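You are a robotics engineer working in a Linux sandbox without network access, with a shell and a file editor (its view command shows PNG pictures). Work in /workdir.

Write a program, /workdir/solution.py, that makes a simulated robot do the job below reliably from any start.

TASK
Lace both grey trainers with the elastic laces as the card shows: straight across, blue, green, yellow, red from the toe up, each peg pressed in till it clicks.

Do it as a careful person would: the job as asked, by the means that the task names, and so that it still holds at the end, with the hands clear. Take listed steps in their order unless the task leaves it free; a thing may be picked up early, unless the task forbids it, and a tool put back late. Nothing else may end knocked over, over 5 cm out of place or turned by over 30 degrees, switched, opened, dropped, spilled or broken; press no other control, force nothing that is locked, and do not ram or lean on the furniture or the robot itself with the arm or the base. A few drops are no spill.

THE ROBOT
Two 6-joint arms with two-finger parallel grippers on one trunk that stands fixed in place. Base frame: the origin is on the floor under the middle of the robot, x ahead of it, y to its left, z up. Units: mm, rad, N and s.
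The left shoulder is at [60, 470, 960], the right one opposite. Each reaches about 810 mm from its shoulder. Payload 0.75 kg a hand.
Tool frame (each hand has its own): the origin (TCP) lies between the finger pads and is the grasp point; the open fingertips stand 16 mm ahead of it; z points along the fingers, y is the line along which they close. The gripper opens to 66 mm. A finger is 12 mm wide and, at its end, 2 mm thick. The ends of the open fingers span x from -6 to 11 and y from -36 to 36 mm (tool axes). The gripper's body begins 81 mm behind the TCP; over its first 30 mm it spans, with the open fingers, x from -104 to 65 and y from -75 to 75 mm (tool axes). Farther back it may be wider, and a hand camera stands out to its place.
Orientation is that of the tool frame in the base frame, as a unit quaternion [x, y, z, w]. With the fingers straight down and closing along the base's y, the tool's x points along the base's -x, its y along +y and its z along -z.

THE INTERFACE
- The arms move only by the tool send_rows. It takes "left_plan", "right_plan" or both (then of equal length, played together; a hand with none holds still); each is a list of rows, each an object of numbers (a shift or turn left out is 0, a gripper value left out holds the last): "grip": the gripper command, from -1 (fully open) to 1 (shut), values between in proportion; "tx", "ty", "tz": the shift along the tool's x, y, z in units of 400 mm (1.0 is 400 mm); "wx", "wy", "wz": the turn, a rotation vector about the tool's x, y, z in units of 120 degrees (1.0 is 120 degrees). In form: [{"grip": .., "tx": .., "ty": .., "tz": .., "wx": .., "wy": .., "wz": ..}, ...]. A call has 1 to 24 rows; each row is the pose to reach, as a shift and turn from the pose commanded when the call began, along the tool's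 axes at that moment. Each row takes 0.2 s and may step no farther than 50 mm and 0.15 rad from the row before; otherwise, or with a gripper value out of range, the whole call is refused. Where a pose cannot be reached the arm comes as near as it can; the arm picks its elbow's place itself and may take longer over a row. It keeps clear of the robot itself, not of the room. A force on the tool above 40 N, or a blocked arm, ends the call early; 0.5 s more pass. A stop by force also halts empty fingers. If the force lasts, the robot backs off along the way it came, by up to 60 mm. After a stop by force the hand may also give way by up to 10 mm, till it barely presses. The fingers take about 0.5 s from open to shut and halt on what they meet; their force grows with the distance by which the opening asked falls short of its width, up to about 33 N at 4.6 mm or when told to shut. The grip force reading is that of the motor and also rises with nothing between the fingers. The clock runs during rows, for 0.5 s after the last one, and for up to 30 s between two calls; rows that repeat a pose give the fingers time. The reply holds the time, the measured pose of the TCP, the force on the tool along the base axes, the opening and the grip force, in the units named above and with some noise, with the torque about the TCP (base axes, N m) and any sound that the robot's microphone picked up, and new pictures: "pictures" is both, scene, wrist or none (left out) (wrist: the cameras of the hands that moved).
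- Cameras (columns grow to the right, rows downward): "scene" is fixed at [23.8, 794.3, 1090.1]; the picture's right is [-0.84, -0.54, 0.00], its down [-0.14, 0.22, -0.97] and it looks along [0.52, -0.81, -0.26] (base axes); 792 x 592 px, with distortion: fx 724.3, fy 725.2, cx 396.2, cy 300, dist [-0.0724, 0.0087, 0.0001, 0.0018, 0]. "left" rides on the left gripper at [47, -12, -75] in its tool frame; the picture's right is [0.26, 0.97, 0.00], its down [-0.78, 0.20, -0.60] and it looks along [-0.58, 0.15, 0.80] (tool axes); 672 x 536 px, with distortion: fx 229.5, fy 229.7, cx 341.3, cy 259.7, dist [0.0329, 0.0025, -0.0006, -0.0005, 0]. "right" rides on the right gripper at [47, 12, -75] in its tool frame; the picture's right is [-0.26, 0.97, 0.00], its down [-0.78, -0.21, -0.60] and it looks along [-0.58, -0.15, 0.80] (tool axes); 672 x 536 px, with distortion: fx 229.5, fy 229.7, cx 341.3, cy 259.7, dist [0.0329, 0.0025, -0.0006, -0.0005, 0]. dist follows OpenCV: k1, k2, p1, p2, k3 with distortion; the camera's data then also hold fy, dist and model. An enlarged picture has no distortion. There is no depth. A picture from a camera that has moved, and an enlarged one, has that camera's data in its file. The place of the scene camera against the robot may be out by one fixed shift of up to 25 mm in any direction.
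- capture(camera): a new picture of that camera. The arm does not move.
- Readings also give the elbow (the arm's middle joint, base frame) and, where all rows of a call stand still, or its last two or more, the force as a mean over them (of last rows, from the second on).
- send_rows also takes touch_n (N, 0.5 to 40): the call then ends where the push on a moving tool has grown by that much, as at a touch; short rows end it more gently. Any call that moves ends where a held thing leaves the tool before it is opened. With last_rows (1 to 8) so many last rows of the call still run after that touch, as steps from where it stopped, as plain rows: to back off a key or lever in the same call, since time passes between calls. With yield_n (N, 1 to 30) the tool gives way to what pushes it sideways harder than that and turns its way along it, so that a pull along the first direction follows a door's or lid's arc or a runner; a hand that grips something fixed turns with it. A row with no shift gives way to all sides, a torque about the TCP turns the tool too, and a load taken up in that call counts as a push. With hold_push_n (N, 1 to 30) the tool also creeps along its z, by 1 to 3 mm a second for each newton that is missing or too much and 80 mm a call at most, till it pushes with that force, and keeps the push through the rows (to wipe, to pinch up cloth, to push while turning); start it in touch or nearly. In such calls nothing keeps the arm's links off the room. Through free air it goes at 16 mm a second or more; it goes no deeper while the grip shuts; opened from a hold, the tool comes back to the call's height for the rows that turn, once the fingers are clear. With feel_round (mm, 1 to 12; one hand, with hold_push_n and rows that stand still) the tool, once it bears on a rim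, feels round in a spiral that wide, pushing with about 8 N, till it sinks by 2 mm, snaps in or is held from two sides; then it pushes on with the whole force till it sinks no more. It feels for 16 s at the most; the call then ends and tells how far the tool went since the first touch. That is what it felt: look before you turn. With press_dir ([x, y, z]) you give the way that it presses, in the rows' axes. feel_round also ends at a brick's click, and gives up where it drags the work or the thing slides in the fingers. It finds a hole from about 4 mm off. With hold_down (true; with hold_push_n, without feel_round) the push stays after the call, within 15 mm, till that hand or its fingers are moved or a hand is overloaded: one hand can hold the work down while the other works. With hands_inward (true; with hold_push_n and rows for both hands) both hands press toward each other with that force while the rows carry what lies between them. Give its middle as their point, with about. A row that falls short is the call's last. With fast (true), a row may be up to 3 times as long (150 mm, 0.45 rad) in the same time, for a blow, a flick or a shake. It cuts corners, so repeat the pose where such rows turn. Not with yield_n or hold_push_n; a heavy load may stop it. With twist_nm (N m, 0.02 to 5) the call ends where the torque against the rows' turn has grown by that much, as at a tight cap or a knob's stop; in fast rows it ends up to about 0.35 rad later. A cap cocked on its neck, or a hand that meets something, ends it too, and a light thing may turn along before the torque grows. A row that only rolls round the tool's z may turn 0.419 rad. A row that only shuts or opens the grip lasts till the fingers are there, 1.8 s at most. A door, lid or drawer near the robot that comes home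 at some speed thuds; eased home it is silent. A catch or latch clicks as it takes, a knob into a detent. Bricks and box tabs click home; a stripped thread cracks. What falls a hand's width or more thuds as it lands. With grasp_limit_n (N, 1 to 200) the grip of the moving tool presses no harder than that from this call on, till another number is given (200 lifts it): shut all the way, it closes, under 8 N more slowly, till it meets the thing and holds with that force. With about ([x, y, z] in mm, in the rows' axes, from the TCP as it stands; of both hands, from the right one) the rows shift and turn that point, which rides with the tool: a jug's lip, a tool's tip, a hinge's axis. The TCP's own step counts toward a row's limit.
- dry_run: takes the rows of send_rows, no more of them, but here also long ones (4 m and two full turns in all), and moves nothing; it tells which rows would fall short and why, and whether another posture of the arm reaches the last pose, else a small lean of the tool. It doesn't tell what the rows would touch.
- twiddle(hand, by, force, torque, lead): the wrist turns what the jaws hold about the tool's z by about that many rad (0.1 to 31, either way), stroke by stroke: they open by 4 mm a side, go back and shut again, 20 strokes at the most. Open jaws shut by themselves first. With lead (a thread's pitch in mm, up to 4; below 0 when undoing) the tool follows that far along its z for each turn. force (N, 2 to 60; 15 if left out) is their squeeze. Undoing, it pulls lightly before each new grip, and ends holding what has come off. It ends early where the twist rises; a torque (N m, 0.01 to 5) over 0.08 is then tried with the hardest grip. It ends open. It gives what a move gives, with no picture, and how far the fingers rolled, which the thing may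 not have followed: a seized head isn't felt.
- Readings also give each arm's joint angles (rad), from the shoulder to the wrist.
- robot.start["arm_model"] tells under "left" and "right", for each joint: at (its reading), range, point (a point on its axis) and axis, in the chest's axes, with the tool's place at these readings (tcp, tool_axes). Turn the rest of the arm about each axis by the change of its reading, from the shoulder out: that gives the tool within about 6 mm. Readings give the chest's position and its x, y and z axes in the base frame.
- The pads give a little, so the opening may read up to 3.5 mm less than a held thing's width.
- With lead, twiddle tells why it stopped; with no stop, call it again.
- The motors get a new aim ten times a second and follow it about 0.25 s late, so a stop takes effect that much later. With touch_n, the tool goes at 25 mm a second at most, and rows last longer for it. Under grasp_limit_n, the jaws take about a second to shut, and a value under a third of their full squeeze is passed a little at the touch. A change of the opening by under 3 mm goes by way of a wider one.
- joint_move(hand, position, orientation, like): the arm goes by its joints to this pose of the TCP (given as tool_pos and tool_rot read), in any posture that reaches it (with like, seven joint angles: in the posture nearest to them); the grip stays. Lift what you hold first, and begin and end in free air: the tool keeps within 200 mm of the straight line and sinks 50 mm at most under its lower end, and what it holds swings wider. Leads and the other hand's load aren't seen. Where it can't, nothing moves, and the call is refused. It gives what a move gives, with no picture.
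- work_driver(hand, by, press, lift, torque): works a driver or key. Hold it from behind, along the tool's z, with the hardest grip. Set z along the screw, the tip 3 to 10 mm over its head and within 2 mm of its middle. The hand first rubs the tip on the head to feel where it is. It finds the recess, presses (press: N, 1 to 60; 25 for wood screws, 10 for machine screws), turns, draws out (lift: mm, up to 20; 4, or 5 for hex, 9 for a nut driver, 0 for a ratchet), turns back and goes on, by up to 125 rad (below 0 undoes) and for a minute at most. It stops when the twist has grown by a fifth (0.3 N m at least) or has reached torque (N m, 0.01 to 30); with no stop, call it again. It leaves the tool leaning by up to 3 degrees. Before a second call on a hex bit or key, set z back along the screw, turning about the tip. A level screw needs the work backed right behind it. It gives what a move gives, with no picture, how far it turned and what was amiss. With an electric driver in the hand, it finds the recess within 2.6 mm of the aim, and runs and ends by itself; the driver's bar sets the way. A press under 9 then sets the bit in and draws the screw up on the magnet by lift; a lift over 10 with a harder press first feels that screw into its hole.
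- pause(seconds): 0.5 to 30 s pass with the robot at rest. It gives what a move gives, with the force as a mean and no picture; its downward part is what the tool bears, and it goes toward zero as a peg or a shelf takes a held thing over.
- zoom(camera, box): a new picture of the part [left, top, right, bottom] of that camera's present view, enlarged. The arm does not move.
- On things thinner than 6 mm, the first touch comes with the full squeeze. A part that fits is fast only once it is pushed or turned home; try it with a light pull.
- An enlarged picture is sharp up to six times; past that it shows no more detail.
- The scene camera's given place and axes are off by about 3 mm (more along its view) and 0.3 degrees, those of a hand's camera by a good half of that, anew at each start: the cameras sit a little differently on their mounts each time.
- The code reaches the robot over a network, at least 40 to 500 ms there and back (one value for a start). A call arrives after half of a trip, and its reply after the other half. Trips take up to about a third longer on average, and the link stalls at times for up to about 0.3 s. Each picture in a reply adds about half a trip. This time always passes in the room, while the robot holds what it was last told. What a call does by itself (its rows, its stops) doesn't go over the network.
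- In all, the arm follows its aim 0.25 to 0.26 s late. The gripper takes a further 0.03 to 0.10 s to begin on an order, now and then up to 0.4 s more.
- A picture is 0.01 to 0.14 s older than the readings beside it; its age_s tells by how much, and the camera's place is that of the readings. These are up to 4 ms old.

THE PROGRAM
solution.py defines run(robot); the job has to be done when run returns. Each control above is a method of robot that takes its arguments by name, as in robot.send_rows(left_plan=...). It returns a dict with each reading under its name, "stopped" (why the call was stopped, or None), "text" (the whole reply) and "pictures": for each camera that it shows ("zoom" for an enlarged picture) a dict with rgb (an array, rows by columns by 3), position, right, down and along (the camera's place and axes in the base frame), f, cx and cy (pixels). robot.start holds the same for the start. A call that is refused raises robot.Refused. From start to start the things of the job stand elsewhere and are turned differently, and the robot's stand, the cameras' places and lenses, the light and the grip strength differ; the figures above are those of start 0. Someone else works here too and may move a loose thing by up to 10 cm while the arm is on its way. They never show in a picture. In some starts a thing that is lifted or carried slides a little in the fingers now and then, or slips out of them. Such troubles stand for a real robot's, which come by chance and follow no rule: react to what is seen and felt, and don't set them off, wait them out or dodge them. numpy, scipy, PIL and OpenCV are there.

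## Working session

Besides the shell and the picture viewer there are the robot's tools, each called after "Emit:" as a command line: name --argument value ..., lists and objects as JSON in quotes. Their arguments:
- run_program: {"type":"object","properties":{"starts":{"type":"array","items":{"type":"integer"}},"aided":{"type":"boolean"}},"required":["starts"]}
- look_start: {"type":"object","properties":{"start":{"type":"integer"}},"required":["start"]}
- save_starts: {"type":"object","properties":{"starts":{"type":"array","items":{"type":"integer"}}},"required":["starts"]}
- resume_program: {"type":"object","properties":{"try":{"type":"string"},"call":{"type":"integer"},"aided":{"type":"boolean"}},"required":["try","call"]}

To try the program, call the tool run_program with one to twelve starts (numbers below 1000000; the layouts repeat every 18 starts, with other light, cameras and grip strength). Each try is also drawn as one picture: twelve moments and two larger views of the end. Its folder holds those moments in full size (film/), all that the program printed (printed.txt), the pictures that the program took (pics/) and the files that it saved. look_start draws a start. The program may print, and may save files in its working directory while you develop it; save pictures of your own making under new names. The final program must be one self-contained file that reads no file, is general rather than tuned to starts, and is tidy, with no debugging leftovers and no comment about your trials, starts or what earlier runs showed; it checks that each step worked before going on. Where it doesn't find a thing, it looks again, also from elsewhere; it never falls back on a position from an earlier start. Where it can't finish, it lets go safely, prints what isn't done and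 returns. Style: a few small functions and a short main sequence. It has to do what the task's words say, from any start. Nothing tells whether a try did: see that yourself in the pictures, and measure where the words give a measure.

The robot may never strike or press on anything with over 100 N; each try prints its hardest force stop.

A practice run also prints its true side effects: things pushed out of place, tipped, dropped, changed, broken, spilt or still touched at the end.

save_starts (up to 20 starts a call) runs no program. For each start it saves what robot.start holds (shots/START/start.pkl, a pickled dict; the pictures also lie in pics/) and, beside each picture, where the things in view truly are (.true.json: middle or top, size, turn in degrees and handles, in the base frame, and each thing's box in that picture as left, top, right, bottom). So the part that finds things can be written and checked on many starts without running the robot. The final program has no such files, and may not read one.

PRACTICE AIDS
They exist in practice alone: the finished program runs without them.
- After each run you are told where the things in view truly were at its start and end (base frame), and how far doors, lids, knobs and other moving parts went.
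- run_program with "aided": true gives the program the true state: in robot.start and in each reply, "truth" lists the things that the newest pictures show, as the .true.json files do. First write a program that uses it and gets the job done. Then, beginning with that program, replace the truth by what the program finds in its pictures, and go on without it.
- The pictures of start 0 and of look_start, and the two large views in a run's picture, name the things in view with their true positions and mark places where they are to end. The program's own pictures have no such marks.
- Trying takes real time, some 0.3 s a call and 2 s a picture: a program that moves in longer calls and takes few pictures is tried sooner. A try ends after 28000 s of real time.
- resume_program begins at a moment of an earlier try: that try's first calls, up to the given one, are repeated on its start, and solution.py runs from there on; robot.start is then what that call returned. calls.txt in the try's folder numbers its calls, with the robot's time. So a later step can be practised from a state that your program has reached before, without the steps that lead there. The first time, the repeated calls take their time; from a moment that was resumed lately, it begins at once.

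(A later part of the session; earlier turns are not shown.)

View /workdir/v/a.png

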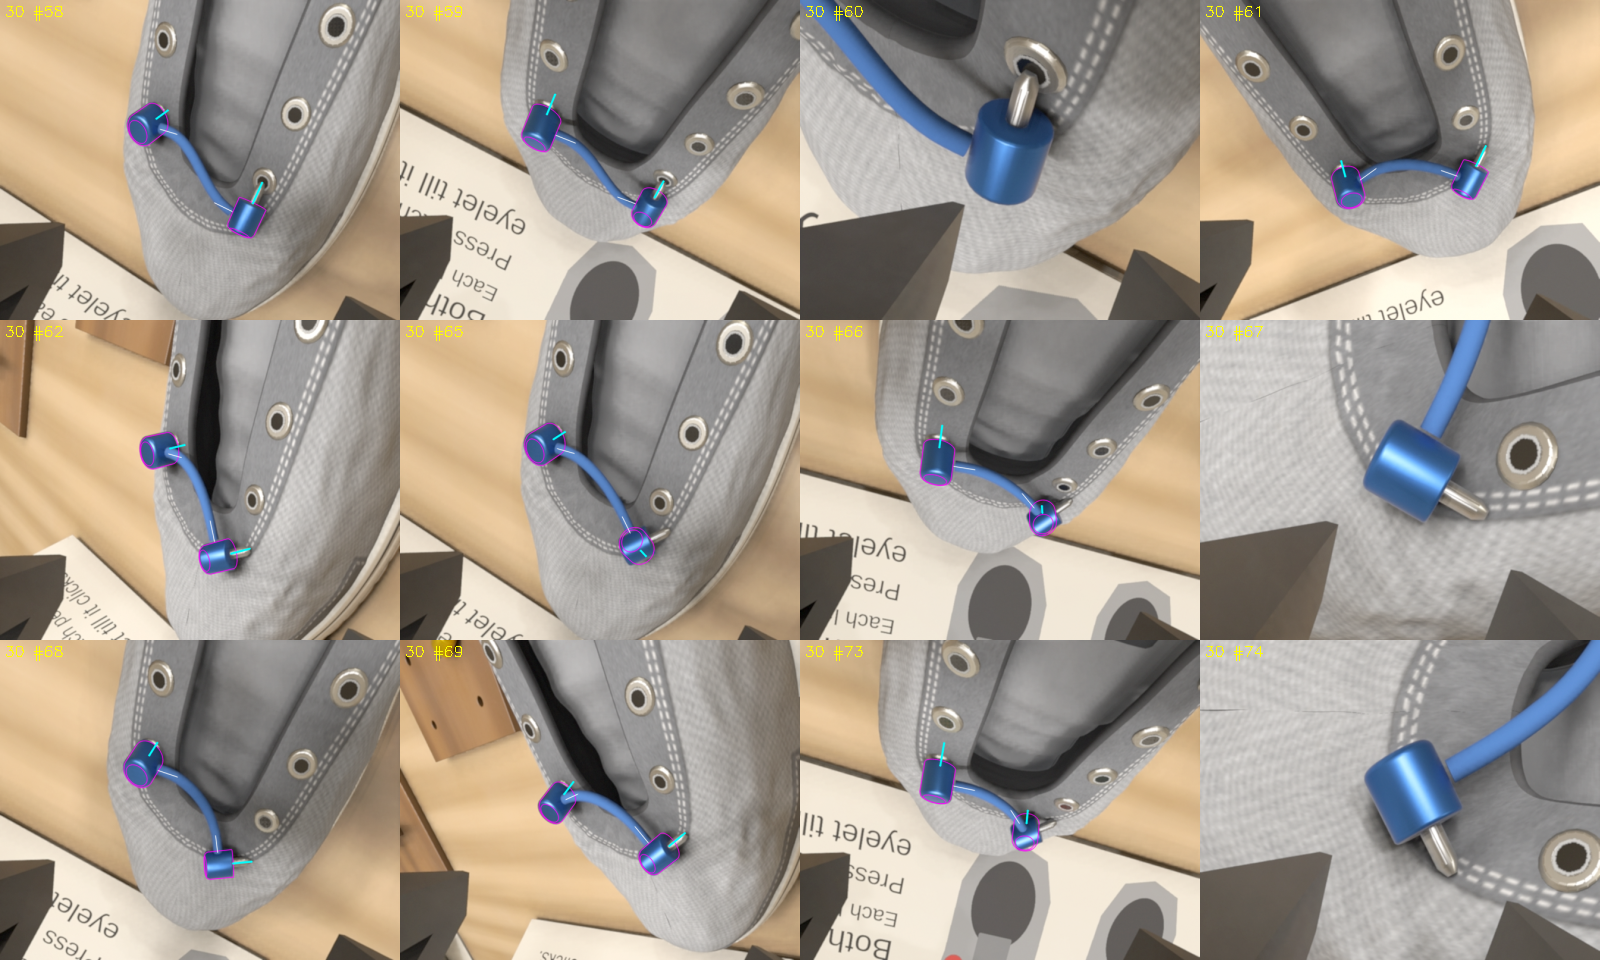

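```bash
cd /workdir && ls && wc -l src/*.py && cat src/a_core.py src/b_peg.py
```

```text
body3.pkl
body5.pkl
cam.py
data.py
dev.py
e1.py
e2.py
e3.py
e4.py
ed.py
exp.py
exp22.py
exp25.py
exp_common.py
eye.py
held022.pkl
held_data.py
kin.py
lib0.py
mk.sh
mont.py
pics
plot.py
runs
sc.pkl
shots
show.py
show2.py
solution.py
src
src25
src28
src29
src_old
st.py
start0
t1.py
t10.py
t11.py
t12.py
t13.py
t14.py
t15.py
t16.py
t17.py
t18.py
t19.py
t2.py
t20.py
t21.py
t22.py
t23.py
t24.py
t25.py
t26.py
t27.py
t28.py
t29.py
t3.py
t30.py
t31.py
t32.py
t33.py
t34.py
t35.py
t36.py
t37.py
t38.py
t39.py
t4.py
t40.py
t41.py
t42.py
t43.py
t44.py
t45.py
t46.py
t47.py
t48.py
t49.py
t5.py
t50.py
t51.py
t52.py
t53.py
t6.py
t60.py
t61.py
t62.py
t63.py
t64.py
t7.py
t8.py
t9.py
v
  315 src/a_core.py
  247 src/b_peg.py
  245 src/c_shoe.py
  242 src/d_bench.py
  156 src/e_plan.py
  238 src/f_act.py
   45 src/g_main.py
 1488 total
from contextlib import suppress
from copy import copy

import cv2
import numpy as np
from scipy.optimize import least_squares
from scipy.spatial import cKDTree
from scipy.spatial.transform import Rotation

X_AXIS, Y_AXIS, UP = np.eye(3)
TABLE = 740.0
TIP = np.array([3.6, 0.0, 16.0])


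class Failed(Exception):
    """A step did not work out."""


class NoGrip(Failed):
    """A peg lies where the hand can't take it."""


def retry(step, times=3):
    for _ in range(times - 1):
        with suppress(Failed):
            return step()
    return step()


def norm(v):
    return np.linalg.norm(v, axis=-1)


def unit(v):
    return np.asarray(v, float) / np.maximum(norm(v), 1e-12)[..., None]


def dot(a, b):
    return (a * b).sum(-1)


def angle(a, b):
    return np.arccos(np.clip(dot(unit(a), unit(b)), -1, 1))


def across(v, axis):
    return unit(v - axis * dot(v, axis)[..., None])


def turn(v):
    v = np.asarray(v, float)
    return Rotation.from_rotvec(v.reshape(-1, 3)).as_matrix().reshape(v.shape + (3,))


def about(axis, by):
    return turn(np.asarray(by)[..., None] * axis)


def turn_of(R):
    return Rotation.from_matrix(R).as_rotvec()


def apply(R, v):
    return (R @ np.asarray(v, float)[..., None])[..., 0]


def inverse(R):
    return np.swapaxes(R, -1, -2)


def frame(z, x):
    """Axes with this z, and with x as near as can be to this x."""
    z, x = np.broadcast_arrays(unit(z), x)
    x = across(x, z)
    return np.stack([x, np.cross(z, x), z], -1)


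def leaning(lean, bearing):
    return np.stack(np.broadcast_arrays(np.sin(lean) * np.cos(bearing), np.sin(lean) * np.sin(bearing), np.cos(lean)), -1)


def grid(*values):
    return [v.ravel() for v in np.meshgrid(*values, indexing='ij')]


class View:
    """A picture with its camera's place."""

    def __init__(self, picture):
        self.rgb, self.f = picture['rgb'], picture['f']
        self.p = np.array(picture['position'], float)
        self.R = Rotation.from_matrix(np.array([picture[k] for k in ('right', 'down', 'along')]).T).as_matrix()
        self.K = np.array([[self.f, 0, picture['cx']], [0, picture.get('fy', self.f), picture['cy']], [0, 0, 1.0]])
        self.dist = np.array(picture.get('dist', np.zeros(5)), float)
        self.size = np.array(self.rgb.shape[1::-1])
        self.maps = {}

    def pixels(self, X):
        Y = (X - self.p) @ self.R
        x = Y[..., :2] / np.maximum(Y[..., 2:], 1.0)
        r2 = np.minimum(dot(x, x), 6.0)[..., None]
        return x * (1 + self.dist[0] * r2 + self.dist[1] * r2 * r2) * self.K.diagonal()[:2] + self.K[:2, 2]

    def shows(self, X, margin=2):
        uv = self.pixels(X)
        return ((uv > margin) & (uv < self.size - margin)).all(-1)

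    def scale(self, X):
        """Pixels to the millimetre at a point."""
        return self.f / np.maximum((X - self.p) @ self.R[:, 2], 1.0)

    def rays(self, uv):
        """The rays of pixels in an enlarged picture."""
        x = (np.reshape(uv, (-1, 2)) - self.K[:2, 2]) / self.K.diagonal()[:2]
        return unit(np.c_[x, np.ones(len(x))] @ self.R.T)

    def at_height(self, uv, z):
        d = self.rays(uv)
        return self.p + d * ((z - self.p[2]) / np.minimum(d[:, 2], -0.01))[:, None]


class Arm:
    """One arm: its kinematics, their calibration, its moves and its camera."""
    JOINTS = [0, 1, 3, 4, 5, 6]
    TOOL = frame(X_AXIS, -UP)
    STIFFNESS = 1000 * np.array([110, 280, 250, 55, 150, 12.0])
    CORNERS = np.hstack([grid([4], [-35, 35], [16, -10]), grid([-22, 22], [-60, 60], [-46]), grid([-30, 30], [-75, 75], [-81]),
                         grid([66], [0], [-70]), grid([-104], [-24, 24], [-100, -135]), grid([-45, 45], [-45, 45], [-150])]).T

    def __init__(self, robot, side):
        self.robot, self.side, self.sign = robot, side, 1 if side == 'left' else -1
        model = robot.start['arm_model'][side]
        points, at = np.array(model['point']), model['at']
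        self.limits = np.array(model['range'])[self.JOINTS]
        self.shoulder = points[1] + np.round(robot.start['chest position'], -1)
        self.upper, self.fore, self.hand = norm(np.diff([points[1], points[3], points[5], model['tcp']], axis=0))
        self.bend = angle(points[3] - points[1], UP) - at[1]
        self.offsets, self.mount, self.bias = np.zeros((3, 6))
        self.grip, self.aim, self.synced, self.clicks = -1.0, None, False, 0
        self.lens = View(self.note(robot.send_rows(**{side + '_plan': [{'tz': 0.0}] * 2}, pictures='wrist'))['pictures'][side])
        self.eye = (self.lens.p - self.p) @ self.R, self.R.T @ self.lens.R

    def forward(self, q):
        q = np.moveaxis(q, -1, 0)
        waist = about(UP, -self.sign * q[0])
        fore = waist @ about(Y_AXIS, q[1] + q[2] - np.pi / 2)
        R = fore @ about(X_AXIS, -self.sign * q[3]) @ about(Y_AXIS, q[4]) @ about(X_AXIS, -self.sign * q[5]) @ self.TOOL
        elbow = self.shoulder + self.upper * leaning(q[1] + self.bend, -self.sign * q[0])
        return elbow + self.fore * fore[..., 0] + self.hand * R[..., 2], R

    def backward(self, p, R):
        w = p - self.hand * R[..., 2] - self.shoulder
        bearing, d = np.arctan2(w[..., 1], w[..., 0]), norm(w)
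        flex = np.arccos(np.clip((d * d - self.upper ** 2 - self.fore ** 2) / (2 * self.upper * self.fore), -1, 1))
        lean = angle(w, UP) - np.arctan2(self.fore * np.sin(flex), self.upper + self.fore * np.cos(flex))
        W = inverse(about(UP, bearing) @ about(Y_AXIS, lean + flex - np.pi / 2)) @ R @ self.TOOL.T
        rolls = np.arctan2(W[..., 1, 0], -W[..., 2, 0]), np.arctan2(W[..., 0, 1], W[..., 0, 2])
        return np.stack([-self.sign * bearing, lean - self.bend, flex + self.bend, -self.sign * rolls[0],
                         np.arccos(np.clip(W[..., 0, 0], -1, 1)), -self.sign * rolls[1]], -1)

    def pose(self, q):
        return self.forward(q + self.offsets)

    def joints(self, p, R):
        return self.backward(p, R) - self.offsets

    def room(self, q):
        """How far these joint angles are from a limit, a stretched elbow or a straight wrist (rad)."""
        low, high = np.maximum(self.limits[:, 0], [-9, -9, 0.5, -9, 0.2, -9]), np.minimum(self.limits[:, 1] - 0.04, [9, 9, 2.55, 9, 9, 9])
        return np.minimum(q - low, high - q).min(-1)

    def near_stand(self, p, R):
        """By how much the hand at these poses comes too near to the beam that bears the arms, or to its own shoulder (mm)."""
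        X = p[..., None, :] + self.CORNERS @ inverse(R) - self.shoulder
        beam = np.hypot(np.maximum(X[..., 0] - 100, 0), np.maximum(X[..., 2] + 140, 0))
        return np.maximum(np.maximum(33 - beam, 115 - norm(X[..., :2])).max(-1), 0)

    def raised(self, q, height):
        """The posture with the fingertips at least this high, and as much nearer or farther as the reach asks for."""
        p, R = self.pose(q)
        if p[2] >= height:
            return q
        p[2] = height
        w = p - self.hand * R[:, 2] - self.shoulder
        span = np.sqrt(np.maximum(np.array([300, 592]) ** 2 - w[2] ** 2, 150 ** 2))
        p[:2] += unit(w[:2]) * (np.clip(norm(w[:2]), *span) - norm(w[:2]))
        return np.clip(np.unwrap([q, self.joints(p, R)], axis=0)[1], self.limits[:, 0] + 0.04, self.limits[:, 1] - 0.04)

    def note(self, reply):
        self.reply, self.width = reply, reply[self.side + '_grip_width']
        self.clicks += 'snap' in str(reply.get('heard'))
        q = np.array(reply[self.side + '_joint angles'])[self.JOINTS]
        p = self.forward(q + np.vstack([np.zeros(6), 1e-4 * np.eye(6)]))[0]
        J = (p[1:] - p[0]) / 1e-4
        self.q = q + np.linalg.solve(J @ J.T + np.eye(6) * 330 ** 2, J @ (reply[self.side + '_tool_pos'] - p[0]))
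        self.p, self.R = self.pose(self.q)
        return reply

    def lag(self, q, way):
        """How far the joints stay from their command, by their weight and friction; way is 1 rising, -1 falling."""
        p, R = self.forward(q)
        reach = norm((p - 110 * R[:, 2] - self.shoulder)[:2])
        rising = np.array([-2.5, 0.01 * reach, 0, -2, -3, -2]) / 1000
        falling = np.array([2.7, 3.5 + 0.061 * reach, 14, 5, 4, 2]) / 1000
        return (rising + falling) / 2 + way * (rising - falling) / 2

    def give(self, q, push):
        """How far the joints give way when the fingertips push with this force."""
        p, R = self.pose(q + np.vstack([np.zeros(6), 1e-4 * np.eye(6)]))
        tips = p + R @ TIP
        return (tips[1:] - tips[0]) / 1e-4 @ push / self.STIFFNESS

    def sync(self):
        """Set the commanded pose anew; only in free air."""
        q = self.q - self.lag(self.q, 0)
        p, R = self.forward(q)
        try:
            self.note(self.robot.joint_move(hand=self.side, position=list(p), orientation=list(Rotation.from_matrix(R).as_quat()), like=list(np.insert(q, 2, 0))))
            self.aim, self.synced = (p, R), True
        except self.robot.Refused:
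            say('SYNC REFUSED', self.q)  #dbg
            self.aim = self.aim or (p, R)

    def send(self, rows, fast=False):
        """Send rows; gives whether they ran to their end."""
        rows = [dict(zip(('grip', 'tx', 'ty', 'tz', 'wx', 'wy', 'wz'), map(float, [self.grip, *row]))) for row in rows]
        try:
            reply = self.note(self.robot.send_rows(**{self.side + '_plan': rows}, fast=bool(fast)))
            if not (reply['stopped'] or 'measured one' in reply['text'] or 'out of reach' in reply['text']):
                return True
            say('STOP', stop_text(reply), self.q)  #dbg
        except self.robot.Refused as refusal:
            say('REFUSED', refusal)  #dbg
            self.wait()
        self.aim, self.synced = self.forward(self.q), False
        return False

    def wait(self):
        self.note(self.robot.pause(seconds=0.5))

    def follow(self, path, push=np.zeros(3), fast=False):
        """Pass through these joint angles, aiming off by the joints' lag and by what they give under a push (N)."""
        aims, way = [self.aim], np.zeros(6)
        for before, q in zip([self.q, *path], path):
            way = np.clip(way + (q - before) / 0.001, -1, 1)
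            (p0, R0), (p, R) = aims[-1], self.forward(q - self.lag(q, way) - self.bias + self.give(q, push))
            w = turn_of(R @ R0.T)
            n = int(max(norm(p - p0) / 48, norm(w) / 0.14) / (3 if fast else 1)) + 1
            aims += [(p0 + s * (p - p0), turn(s * w) @ R0) for s in np.arange(1, n + 1) / n]
        for first in range(1, len(aims), 24):
            (p0, R0), part = self.aim, aims[first:first + 24]
            self.aim = part[-1]
            if not self.send([np.r_[(p - p0) @ R0 / 400, turn_of(R0.T @ R) / np.radians(120)] for p, R in part], fast=fast):
                raise Failed('the arm was stopped')

    def line(self, start, goal, step):
        """The joint angles along a straight move of the fingertips."""
        (p0, R0), (p, R) = start, goal
        w, shift = turn_of(R @ R0.T), p + R @ TIP - p0 - R0 @ TIP
        n = int(max(norm(shift) / step, norm(w) / 0.07)) + 1
        s = np.arange(n + 1)[:, None] / n
        axes = turn(s * w) @ R0
        return self.joints(p0 + R0 @ TIP + s * shift - axes @ TIP, axes)

    def smooth(self, path):
        return self.room(path[1:]).min() > -0.08 and np.abs(np.diff(path, axis=0)).max() < 0.45

    def miss(self, p, R):
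        return self.p + self.R @ TIP - p - R @ TIP

    def go(self, p, R, step=25, within=np.inf, loose=np.zeros(3)):
        """Move straight to a pose, and home in till the fingertips are within so much of it, or thrice that along the loose way."""
        path = self.line((self.p, self.R), (p, R), step)
        if not self.smooth(path):
            say('  OOR', self.room(path[1:]).min().round(2), np.abs(np.diff(path, axis=0)).max().round(2), path[0], path[-1])  #dbg
            raise Failed('a pose is out of reach')
        self.follow(path[1:])
        for count in range(6):
            miss = self.miss(p, R)
            if norm(miss - 2 / 3 * loose * (miss @ loose)) < within * (1 + 0.1 * count):
                break
            self.bias = np.clip(self.bias + 0.6 * (self.q - path[-1]), -0.006, 0.006)
            self.follow(path[-1:])
        self.count = count  #dbg

    def swing(self, q, fast=True):
        """Go by the joints."""
        self.bias = np.zeros(6)
        if not self.synced:
            self.sync()
        p, R = self.pose(np.linspace(self.q, q, 41))
        pace = max(norm(np.diff(p, axis=0)).max() / 30, norm(turn_of(inverse(R[1:]) @ R[:-1])).max() / 0.11, np.abs(q - self.q).max() / 40 / 0.15)
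        path = np.linspace(self.q, q, int(40 * pace / (2.2 if fast else 1)) + 2)
        self.follow([0.8 * path[0] + 0.2 * path[1], *path[1:], q, q], fast=fast)

    def open_to(self, width):
        self.grip = np.clip(1 - width / 33.0, -1, 1)
        self.send(np.zeros((2, 6)))

    def place(self, view):
        """Move a hand picture's camera from where it is read to where it truly is."""
        if not hasattr(view, 'q'):
            R = view.R @ self.eye[1].T
            view.q, view.width = self.backward(view.p - R @ self.eye[0], R), self.width
        view.tool = p, R = self.pose(view.q)
        view.p, view.R = p + R @ (self.eye[0] + self.mount[:3]), R @ turn(self.mount[3:]) @ self.eye[1]
        return view

    def zoom(self, X, radius):
        """An enlarged picture that reaches so far round a point."""
        lens = self.lens
        lens.p, lens.R = self.p + self.R @ self.eye[0], self.R @ self.eye[1]
        half = np.clip(lens.scale(X) * radius, 45, 260) * np.array([1.25, 1])
        uv = np.clip(lens.pixels(X), half, lens.size - half)
        return self.place(View(self.robot.zoom(camera=self.side, box=[int(v) for v in np.r_[uv - half, uv + half]])['pictures']['zoom']))


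# A lace's length between the middles of its pegs' heads; the tints at which its colour begins and is certain.
LACES = {'blue': (55.5, 0.1, 0.4), 'green': (60.5, 0.15, 0.45), 'yellow': (64.5, 0.58, 0.78), 'red': (69.0, 0.56, 0.74)}
COLOURS = list(LACES)
# A peg: half its head's length, the head's radius and that of its rounded top edge, and how far the pin reaches from its middle.
HEAD, RADIUS, ROUNDING, PIN_TIP = 6.0, 5.7, 1.5, 14.0
CIRCLE = leaning(np.pi / 2, np.arange(48) * np.pi / 24)[:, :2]
SPHERE = leaning(np.arccos(np.linspace(-1, 1, 400)), np.arange(400) * 2.39996)


def sample(img, uv):
    flat = np.zeros((uv.size // 2000 + 1, 1000, 2), np.float32)
    flat.ravel()[:uv.size] = uv.ravel()
    out = cv2.remap(img, flat, None, cv2.INTER_LINEAR, borderMode=cv2.BORDER_REPLICATE)
    return out.reshape((-1,) + img.shape[2:])[:uv.size // 2].reshape(uv.shape[:-1] + img.shape[2:])


def tint(view, colour):
    """For each pixel, 1 where it has a lace's colour and 0 where it hasn't."""
    if colour not in view.maps:
        r, g, b = cv2.split(cv2.GaussianBlur(view.rgb.astype(np.float32), (0, 0), 0.6))
        if colour == 'blue':
            main, rest, full = b, np.maximum(r, 0.8 * g), 0.6
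        elif colour == 'green':
            main, rest, full = g, np.maximum(r, b), 0.5
        elif colour == 'yellow':
            main, rest, full = g, b + 2 * np.maximum(g - r, 0) + np.maximum(r - 1.8 * g, 0), 0.88
        else:
            main, rest, full = r, np.maximum(g, b), 0.8
        low, high = LACES[colour][1:]
        view.maps[colour] = np.clip(((main - rest) / (main + 6) / full - low) / (high - low), 0, 1)
    return view.maps[colour]


def disc(radius):
    return cv2.getStructuringElement(cv2.MORPH_ELLIPSE, (int(2 * radius) | 1,) * 2)


def solid(view, colour, scale):
    """A colour's map with the highlights on the pegs filled in."""
    return cv2.morphologyEx(tint(view, colour), cv2.MORPH_CLOSE, np.ones((int(3.5 * scale) | 1,) * 2))


def cords(view, colour, scale):
    """Where a picture shows a colour too thin to be a peg's head."""
    coloured = solid(view, colour, 0.6 * scale)
    return cv2.dilate(1.0 * (coloured - cv2.dilate(cv2.morphologyEx(coloured, cv2.MORPH_OPEN, disc(2.8 * scale)), disc(0.7 * scale)) > 0.5), disc(1.3 * scale))


def behind_fingers(view, X):
    """Which points the fingers hide from the hand's camera."""
    p, R = view.tool
    eye, X = (view.p - p) @ R, (X - p) @ R
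    share = (np.array([16.5, 13, 9, 4, -3, -12, -25, -40]) - eye[2]) / (X[..., 2:] - eye[2])
    x, y, z = (eye[k] + share * (X[..., k, None] - eye[k]) for k in range(3))
    back = TIP[2] + 0.5 - z
    return ((share < 1) & (np.abs(x - TIP[0]) < 5.5 + 0.36 * back) & (np.abs(y) > view.width / 2 - 0.3)).any(-1)


class Peg:
    """The middle of a peg's head, its axis toward the pin, and the way in which the cord leaves it."""

    def __init__(self, centre, axis, cord):
        self.centre, self.axis, self.cord = centre, axis, cord

    def moved(self, p, R):
        return Peg(p + apply(R, self.centre), apply(R, self.axis), apply(R, self.cord))

    def seen_from(self, p, R):
        return self.moved(-apply(inverse(R), p), inverse(R))

    def __getitem__(self, i):
        return Peg(self.centre[i], self.axis[i], self.cord[i])

    def axes(self):
        return frame(self.axis, self.cord)

    def nudged(self, x):
        R = turn(x[..., 3:])
        return Peg(self.centre + x[..., :3], apply(R, self.axis), apply(R, self.cord))


class Patch:
    """The part of a picture round a peg, as a bundle of rays; it tells how well a pose of the peg fits it."""

    def __init__(self, view, colour, X, step, corded=True):
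        u, w = grid(*[np.arange(-13, 13.1, step)] * 2)
        points = X + np.c_[u, w][np.hypot(u, w) < 13] @ frame(X - view.p, view.R[:, 0]).T[:2]
        uv, blur = view.pixels(points), 0.35 * step * view.scale(X)
        use = view.shows(points) & ~behind_fingers(view, points) & (sample(view.rgb, uv)[:, :2].min(1) < 235)
        if not corded:
            use &= sample(cords(view, colour, view.scale(X)), uv) < 0.5
        self.view, self.step, self.corded, self.rays = view, step, corded, unit(points[use] - view.p)
        seen = sample(cv2.GaussianBlur(tint(view, colour), (0, 0), blur), uv[use])
        ground = np.percentile(np.r_[seen[seen < 0.6], 0], 65)
        self.seen = np.maximum(seen - ground, 0) / (1 - ground)

    def beside(self, centre, axis):
        """Where a line passes each ray: the distances along and across it, and the cosine and sine between them."""
        e = centre - self.view.p
        depth, cos = e @ self.rays.T, axis @ self.rays.T
        sin = np.sqrt(np.maximum(1 - cos * cos, 1e-6))
        u = (dot(e, axis)[..., None] - depth * cos) / sin
        return u, np.sqrt(np.maximum(dot(e, e)[..., None] - depth * depth - u * u, 0)), cos, sin

    def soft(self, outside):
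        return np.clip(0.5 - outside / (1.2 * self.step), 0, 1)

    def rod(self, centre, axis, start, end):
        u, w, _, sin = self.beside(centre, axis)
        return self.soft(np.hypot(w, np.clip(0, u + start * sin, u + end * sin)) - 1.75)

    def head(self, centre, axis):
        u, w, cos, sin = self.beside(centre, axis)
        edge = np.where(u > 0, ROUNDING, 0.5)
        u = np.abs(u) - (HEAD - edge) * sin
        outside = np.max([u * np.cos(t) + w * np.sin(t) - (RADIUS - edge) * np.hypot(cos * np.cos(t), np.sin(t))
                          for t in (0, .1, .25, .45, .7, 1.0, 1.3, np.pi / 2)], axis=0)
        return self.soft(outside - edge) * (1 - self.rod(centre, axis, 7.0, 12.5) * (cos < 0))

    def misses(self, peg):
        return np.maximum(self.head(peg.centre, peg.axis), self.corded * self.rod(peg.centre, peg.cord, 6, 14)) - self.seen

    def pin_shows(self, centre, axis):
        """Above 0 where the picture has a pin's two edges along this axis, below 0 where it should have them but hasn't."""
        view, along = self.view, np.arange(7.5, 12.1, 0.75)
        side = unit(np.cross(axis, centre - view.p))
        middle = centre + along[:, None] * axis[:, None]
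        colours = np.log(sample(view.rgb, view.pixels(middle[:, :, None] + np.arange(-3.3, 3.4, 0.3)[:, None] * side[:, None, None])) + 15.0)
        steps = colours[:, :, 3:] - colours[:, :, :-3]
        ray = unit(centre - view.p)
        cos = (axis @ ray)[:, None]
        shows = ((cos < 0) | (along * np.sqrt(1 - cos * cos) > HEAD * (np.sqrt(1 - cos * cos) + cos) + 0.5)) & view.shows(middle) & ~behind_fingers(view, middle)
        edges = norm((steps * shows[..., None, None]).sum(1)) / np.maximum(shows.sum(1), 1)[:, None]
        return (np.minimum(np.minimum(edges[:, 2:7].max(1), edges[:, -7:-2].max(1)), 0.5) - 0.2) * shows.mean(1)


def refine(patches, peg, prior=None):
    """Bring a pose to its best fit; gives it with the area that still differs (square millimetres a picture)."""
    steps = np.vstack([np.zeros(6), np.diag([0.1] * 3 + [0.02] * 3)])
    for _ in range(12):
        tried = peg.nudged(steps)
        misses = np.hstack([patch.misses(tried) * patch.step for patch in patches])
        area = np.abs(misses[0]).sum() * patches[0].step / len(patches)
        if prior:
            misses = np.hstack([misses, prior(tried)])
        J = misses[1:] - misses[0]
        peg = peg.nudged(-np.linalg.solve(J @ J.T + 0.01 * np.eye(6), J @ misses[0]) @ steps[1:])
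    return peg, area


def fit_peg(views, colour, centre, floor):
    """The pose of the peg whose head is near a point, and the area that doesn't fit. Its pin doesn't reach below the floor."""
    def sunk(centre, axis):
        return 8 * np.maximum(floor - 2 - (centre + PIN_TIP * axis)[..., 2], 0)
    patches = [Patch(view, colour, centre, 1.0) for view in views]
    cost = sunk(centre, SPHERE) + sum(((patch.head(centre, SPHERE) - patch.seen) ** 2).sum(1) - 25 * patch.pin_shows(centre, SPHERE) for patch in patches)
    stubs = sum((patch.rod(centre, SPHERE, 6, 14) * (1 - 2 * patch.seen) * (norm(np.cross(patch.rays, centre - patch.view.p)) > 8)).sum(1) for patch in patches)
    square = np.where(np.abs(SPHERE @ SPHERE.T) < 0.15, stubs, np.inf)
    cost, fits = cost + square.min(1), []
    for _ in range(3):
        i = cost.argmin()
        cost[SPHERE @ SPHERE[i] > 0.8] = np.inf
        for axis in (SPHERE[i], -SPHERE[i]):
            peg, area = refine(patches, Peg(centre, axis, across(SPHERE[square[i].argmin()], axis)))
            near = unit(peg.axis + 0.06 * np.vstack([np.zeros(3), np.eye(3), -np.eye(3)]))
            fits.append((area + sunk(peg.centre, peg.axis) - 25 * np.mean([patch.pin_shows(peg.centre, near) for patch in patches], axis=0).max(), peg))
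    peg = min(fits, key=lambda fit: fit[0])[1]
    return refine([Patch(view, colour, peg.centre, 0.5) for view in views], peg, lambda tried: 5 * tried.cord[:, 2:])


def head_places(views, colour, X, reach, heights):
    """Roughly where these pictures show pegs' heads of a colour within reach of a point."""
    x, y, z = grid(np.arange(-reach, reach, 2.0), np.arange(-reach, reach, 2.0), np.arange(*heights, 2.0))
    points, fill = np.c_[X[0] + x, X[1] + y, z], []
    for view in views:
        k = view.scale(X)
        fill.append(sample(cv2.GaussianBlur(solid(view, colour, k), (0, 0), 3.5 * k), view.pixels(points)) * view.shows(points, 4 * k))
        points, fill = points[fill[-1] > 0.52], [f[fill[-1] > 0.52] for f in fill]
    score, places = np.mean(fill, axis=0), []
    while score.any() and len(places) < 3:
        places.append(points[score.argmax()])
        score = score * np.all([norm(np.cross(points - places[-1], unit(places[-1] - view.p))) > 9 for view in views], axis=0)
    return places


def cord_piece(views, colour, peg):
    """A piece of cord well clear of a peg, as a pose whose axis runs along it."""
    bends = np.transpose(grid(*[np.arange(-0.03, 0.031, 0.0015)] * 2)) @ frame(peg.cord, peg.axis).T[:2]
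    along = np.arange(10, 29, 2.0)[:, None, None]
    points = peg.centre + along * peg.cord + (along - 3) ** 2 * bends
    shown = sum(sample(cv2.GaussianBlur(tint(view, colour), (0, 0), view.scale(peg.centre)), view.pixels(points)).mean(0) for view in views)
    points = points[:, np.argmax(shown - 200 * dot(bends, bends))]
    way = unit(points[-1] - points[-5])
    return Peg(points[-3], way, across(UP, way))


def track_peg(view, colour, peg):
    """A peg's pose in a single new picture, and the area that doesn't fit. Its depth is taken as known."""
    ray = unit(peg.centre - view.p)

    def near(tried):
        return np.c_[2 * (tried.centre - peg.centre) @ ray, 15 * (tried.axis - peg.axis), 5 * (tried.cord - peg.cord)]
    rough = refine([Patch(view, colour, peg.centre, 1.2)], peg, near)[0]
    return refine([Patch(view, colour, rough.centre, 0.5)], rough, near)


def pitched(view, colour, peg):
    """Set a gripped peg's pitch between the fingers by the edges of its head: the two ends, and the rim that faces the camera."""
    hinge, ray = view.tool[1][:, 1], unit(peg.centre - view.p)
    logs = np.log(cv2.GaussianBlur(view.rgb.astype(np.float32), (0, 0), 0.12 * view.scale(peg.centre)) + 20)
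    pitch, shift = grid(np.radians(np.arange(-45, 46, 1.5)), np.arange(-1.5, 1.55, 0.1))
    tried = peg.nudged(np.c_[np.outer(shift, np.cross(ray, hinge)), np.outer(pitch, hinge)])
    arc = apply(about(tried.axis, np.linspace(-0.75, 0.75, 11)[:, None]), -across(ray, tried.axis))
    way, facing, core = across(tried.axis, ray), np.sign(tried.axis @ ray), RADIUS - ROUNDING

    def edges(*rings, out=0.0):
        X = np.array([tried.centre + np.reshape(radius, (-1, 1)) * arc + along * tried.axis + out * way for radius, along in rings])
        steps = sample(logs, view.pixels(X + 0.1 * way)) - sample(logs, view.pixels(X - 0.1 * way))
        return np.log(0.1 + 5 * norm(steps.mean(1))).mean(0)
    ends = edges((-facing * core, ROUNDING - HEAD), out=-ROUNDING) + edges((facing * RADIUS, HEAD - 0.2))
    rounded = edges(*[(core + ROUNDING * np.sin(t), ROUNDING * (1 - np.cos(t)) - HEAD) for t in np.linspace(0.3, 1.5, 5)])
    top = 3 * rounded - 2 * edges((core - 0.6, -HEAD), (core - 1.2, -HEAD), (RADIUS, -3.7), (RADIUS, -2.9))
    underside = 2 * edges((RADIUS, HEAD - 0.2)) - edges((RADIUS - 1, HEAD - 0.2), (RADIUS, HEAD - 1.2))
    outline = 0.16 * (Patch(view, colour, peg.centre, 0.8, corded=False).misses(tried) ** 2).sum(1)
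    return tried[np.argmax(ends + np.where(facing > 0, top, underside) - outline - pitch ** 2 - 0.2 * shift ** 2)]


def held_peg(view, colour, guess):
    """The pose of a gripped peg in the tool's axes, and the area that doesn't fit."""
    ray = unit(guess.centre - (view.p - view.tool[0]) @ view.tool[1])

    def gripped(tried):
        held = tried.seen_from(*view.tool)
        shift = held.centre - guess.centre
        return np.c_[3 * held.centre[:, 1], 40 * held.axis[:, 1], 0.3 * shift, 0.5 * shift @ ray, 2 * (held.axis - guess.axis), 3 * (held.cord - guess.cord)]
    patch = Patch(view, colour, guess.moved(*view.tool).centre, 0.8, corded=False)
    fits = [refine([patch], guess.nudged(np.array([shift, 0, 0, 0, pitch, 0])).moved(*view.tool), gripped) for shift in (-3, 0, 3) for pitch in (-0.35, 0, 0.35)]
    peg = min(fits, key=lambda fit: fit[1] + norm(gripped(fit[0][None]))[0] ** 2)[0]
    peg, area = refine([Patch(view, colour, peg.centre, 0.35, corded=False)], peg, gripped)
    peg = pitched(view, colour, peg)
    patch, spins = Patch(view, colour, peg.centre, 0.6), np.linspace(-0.8, 0.8, 17)
    ways = about(peg.axis, spins) @ peg.cord
    stubs = patch.rod(peg.centre, ways, 6, 14) * (1 - patch.head(peg.centre, peg.axis)) @ (2 * patch.seen - 1)
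    peg.cord = ways[np.argmax(stubs - 30 * spins ** 2)]
    return peg.seen_from(*view.tool), area
```

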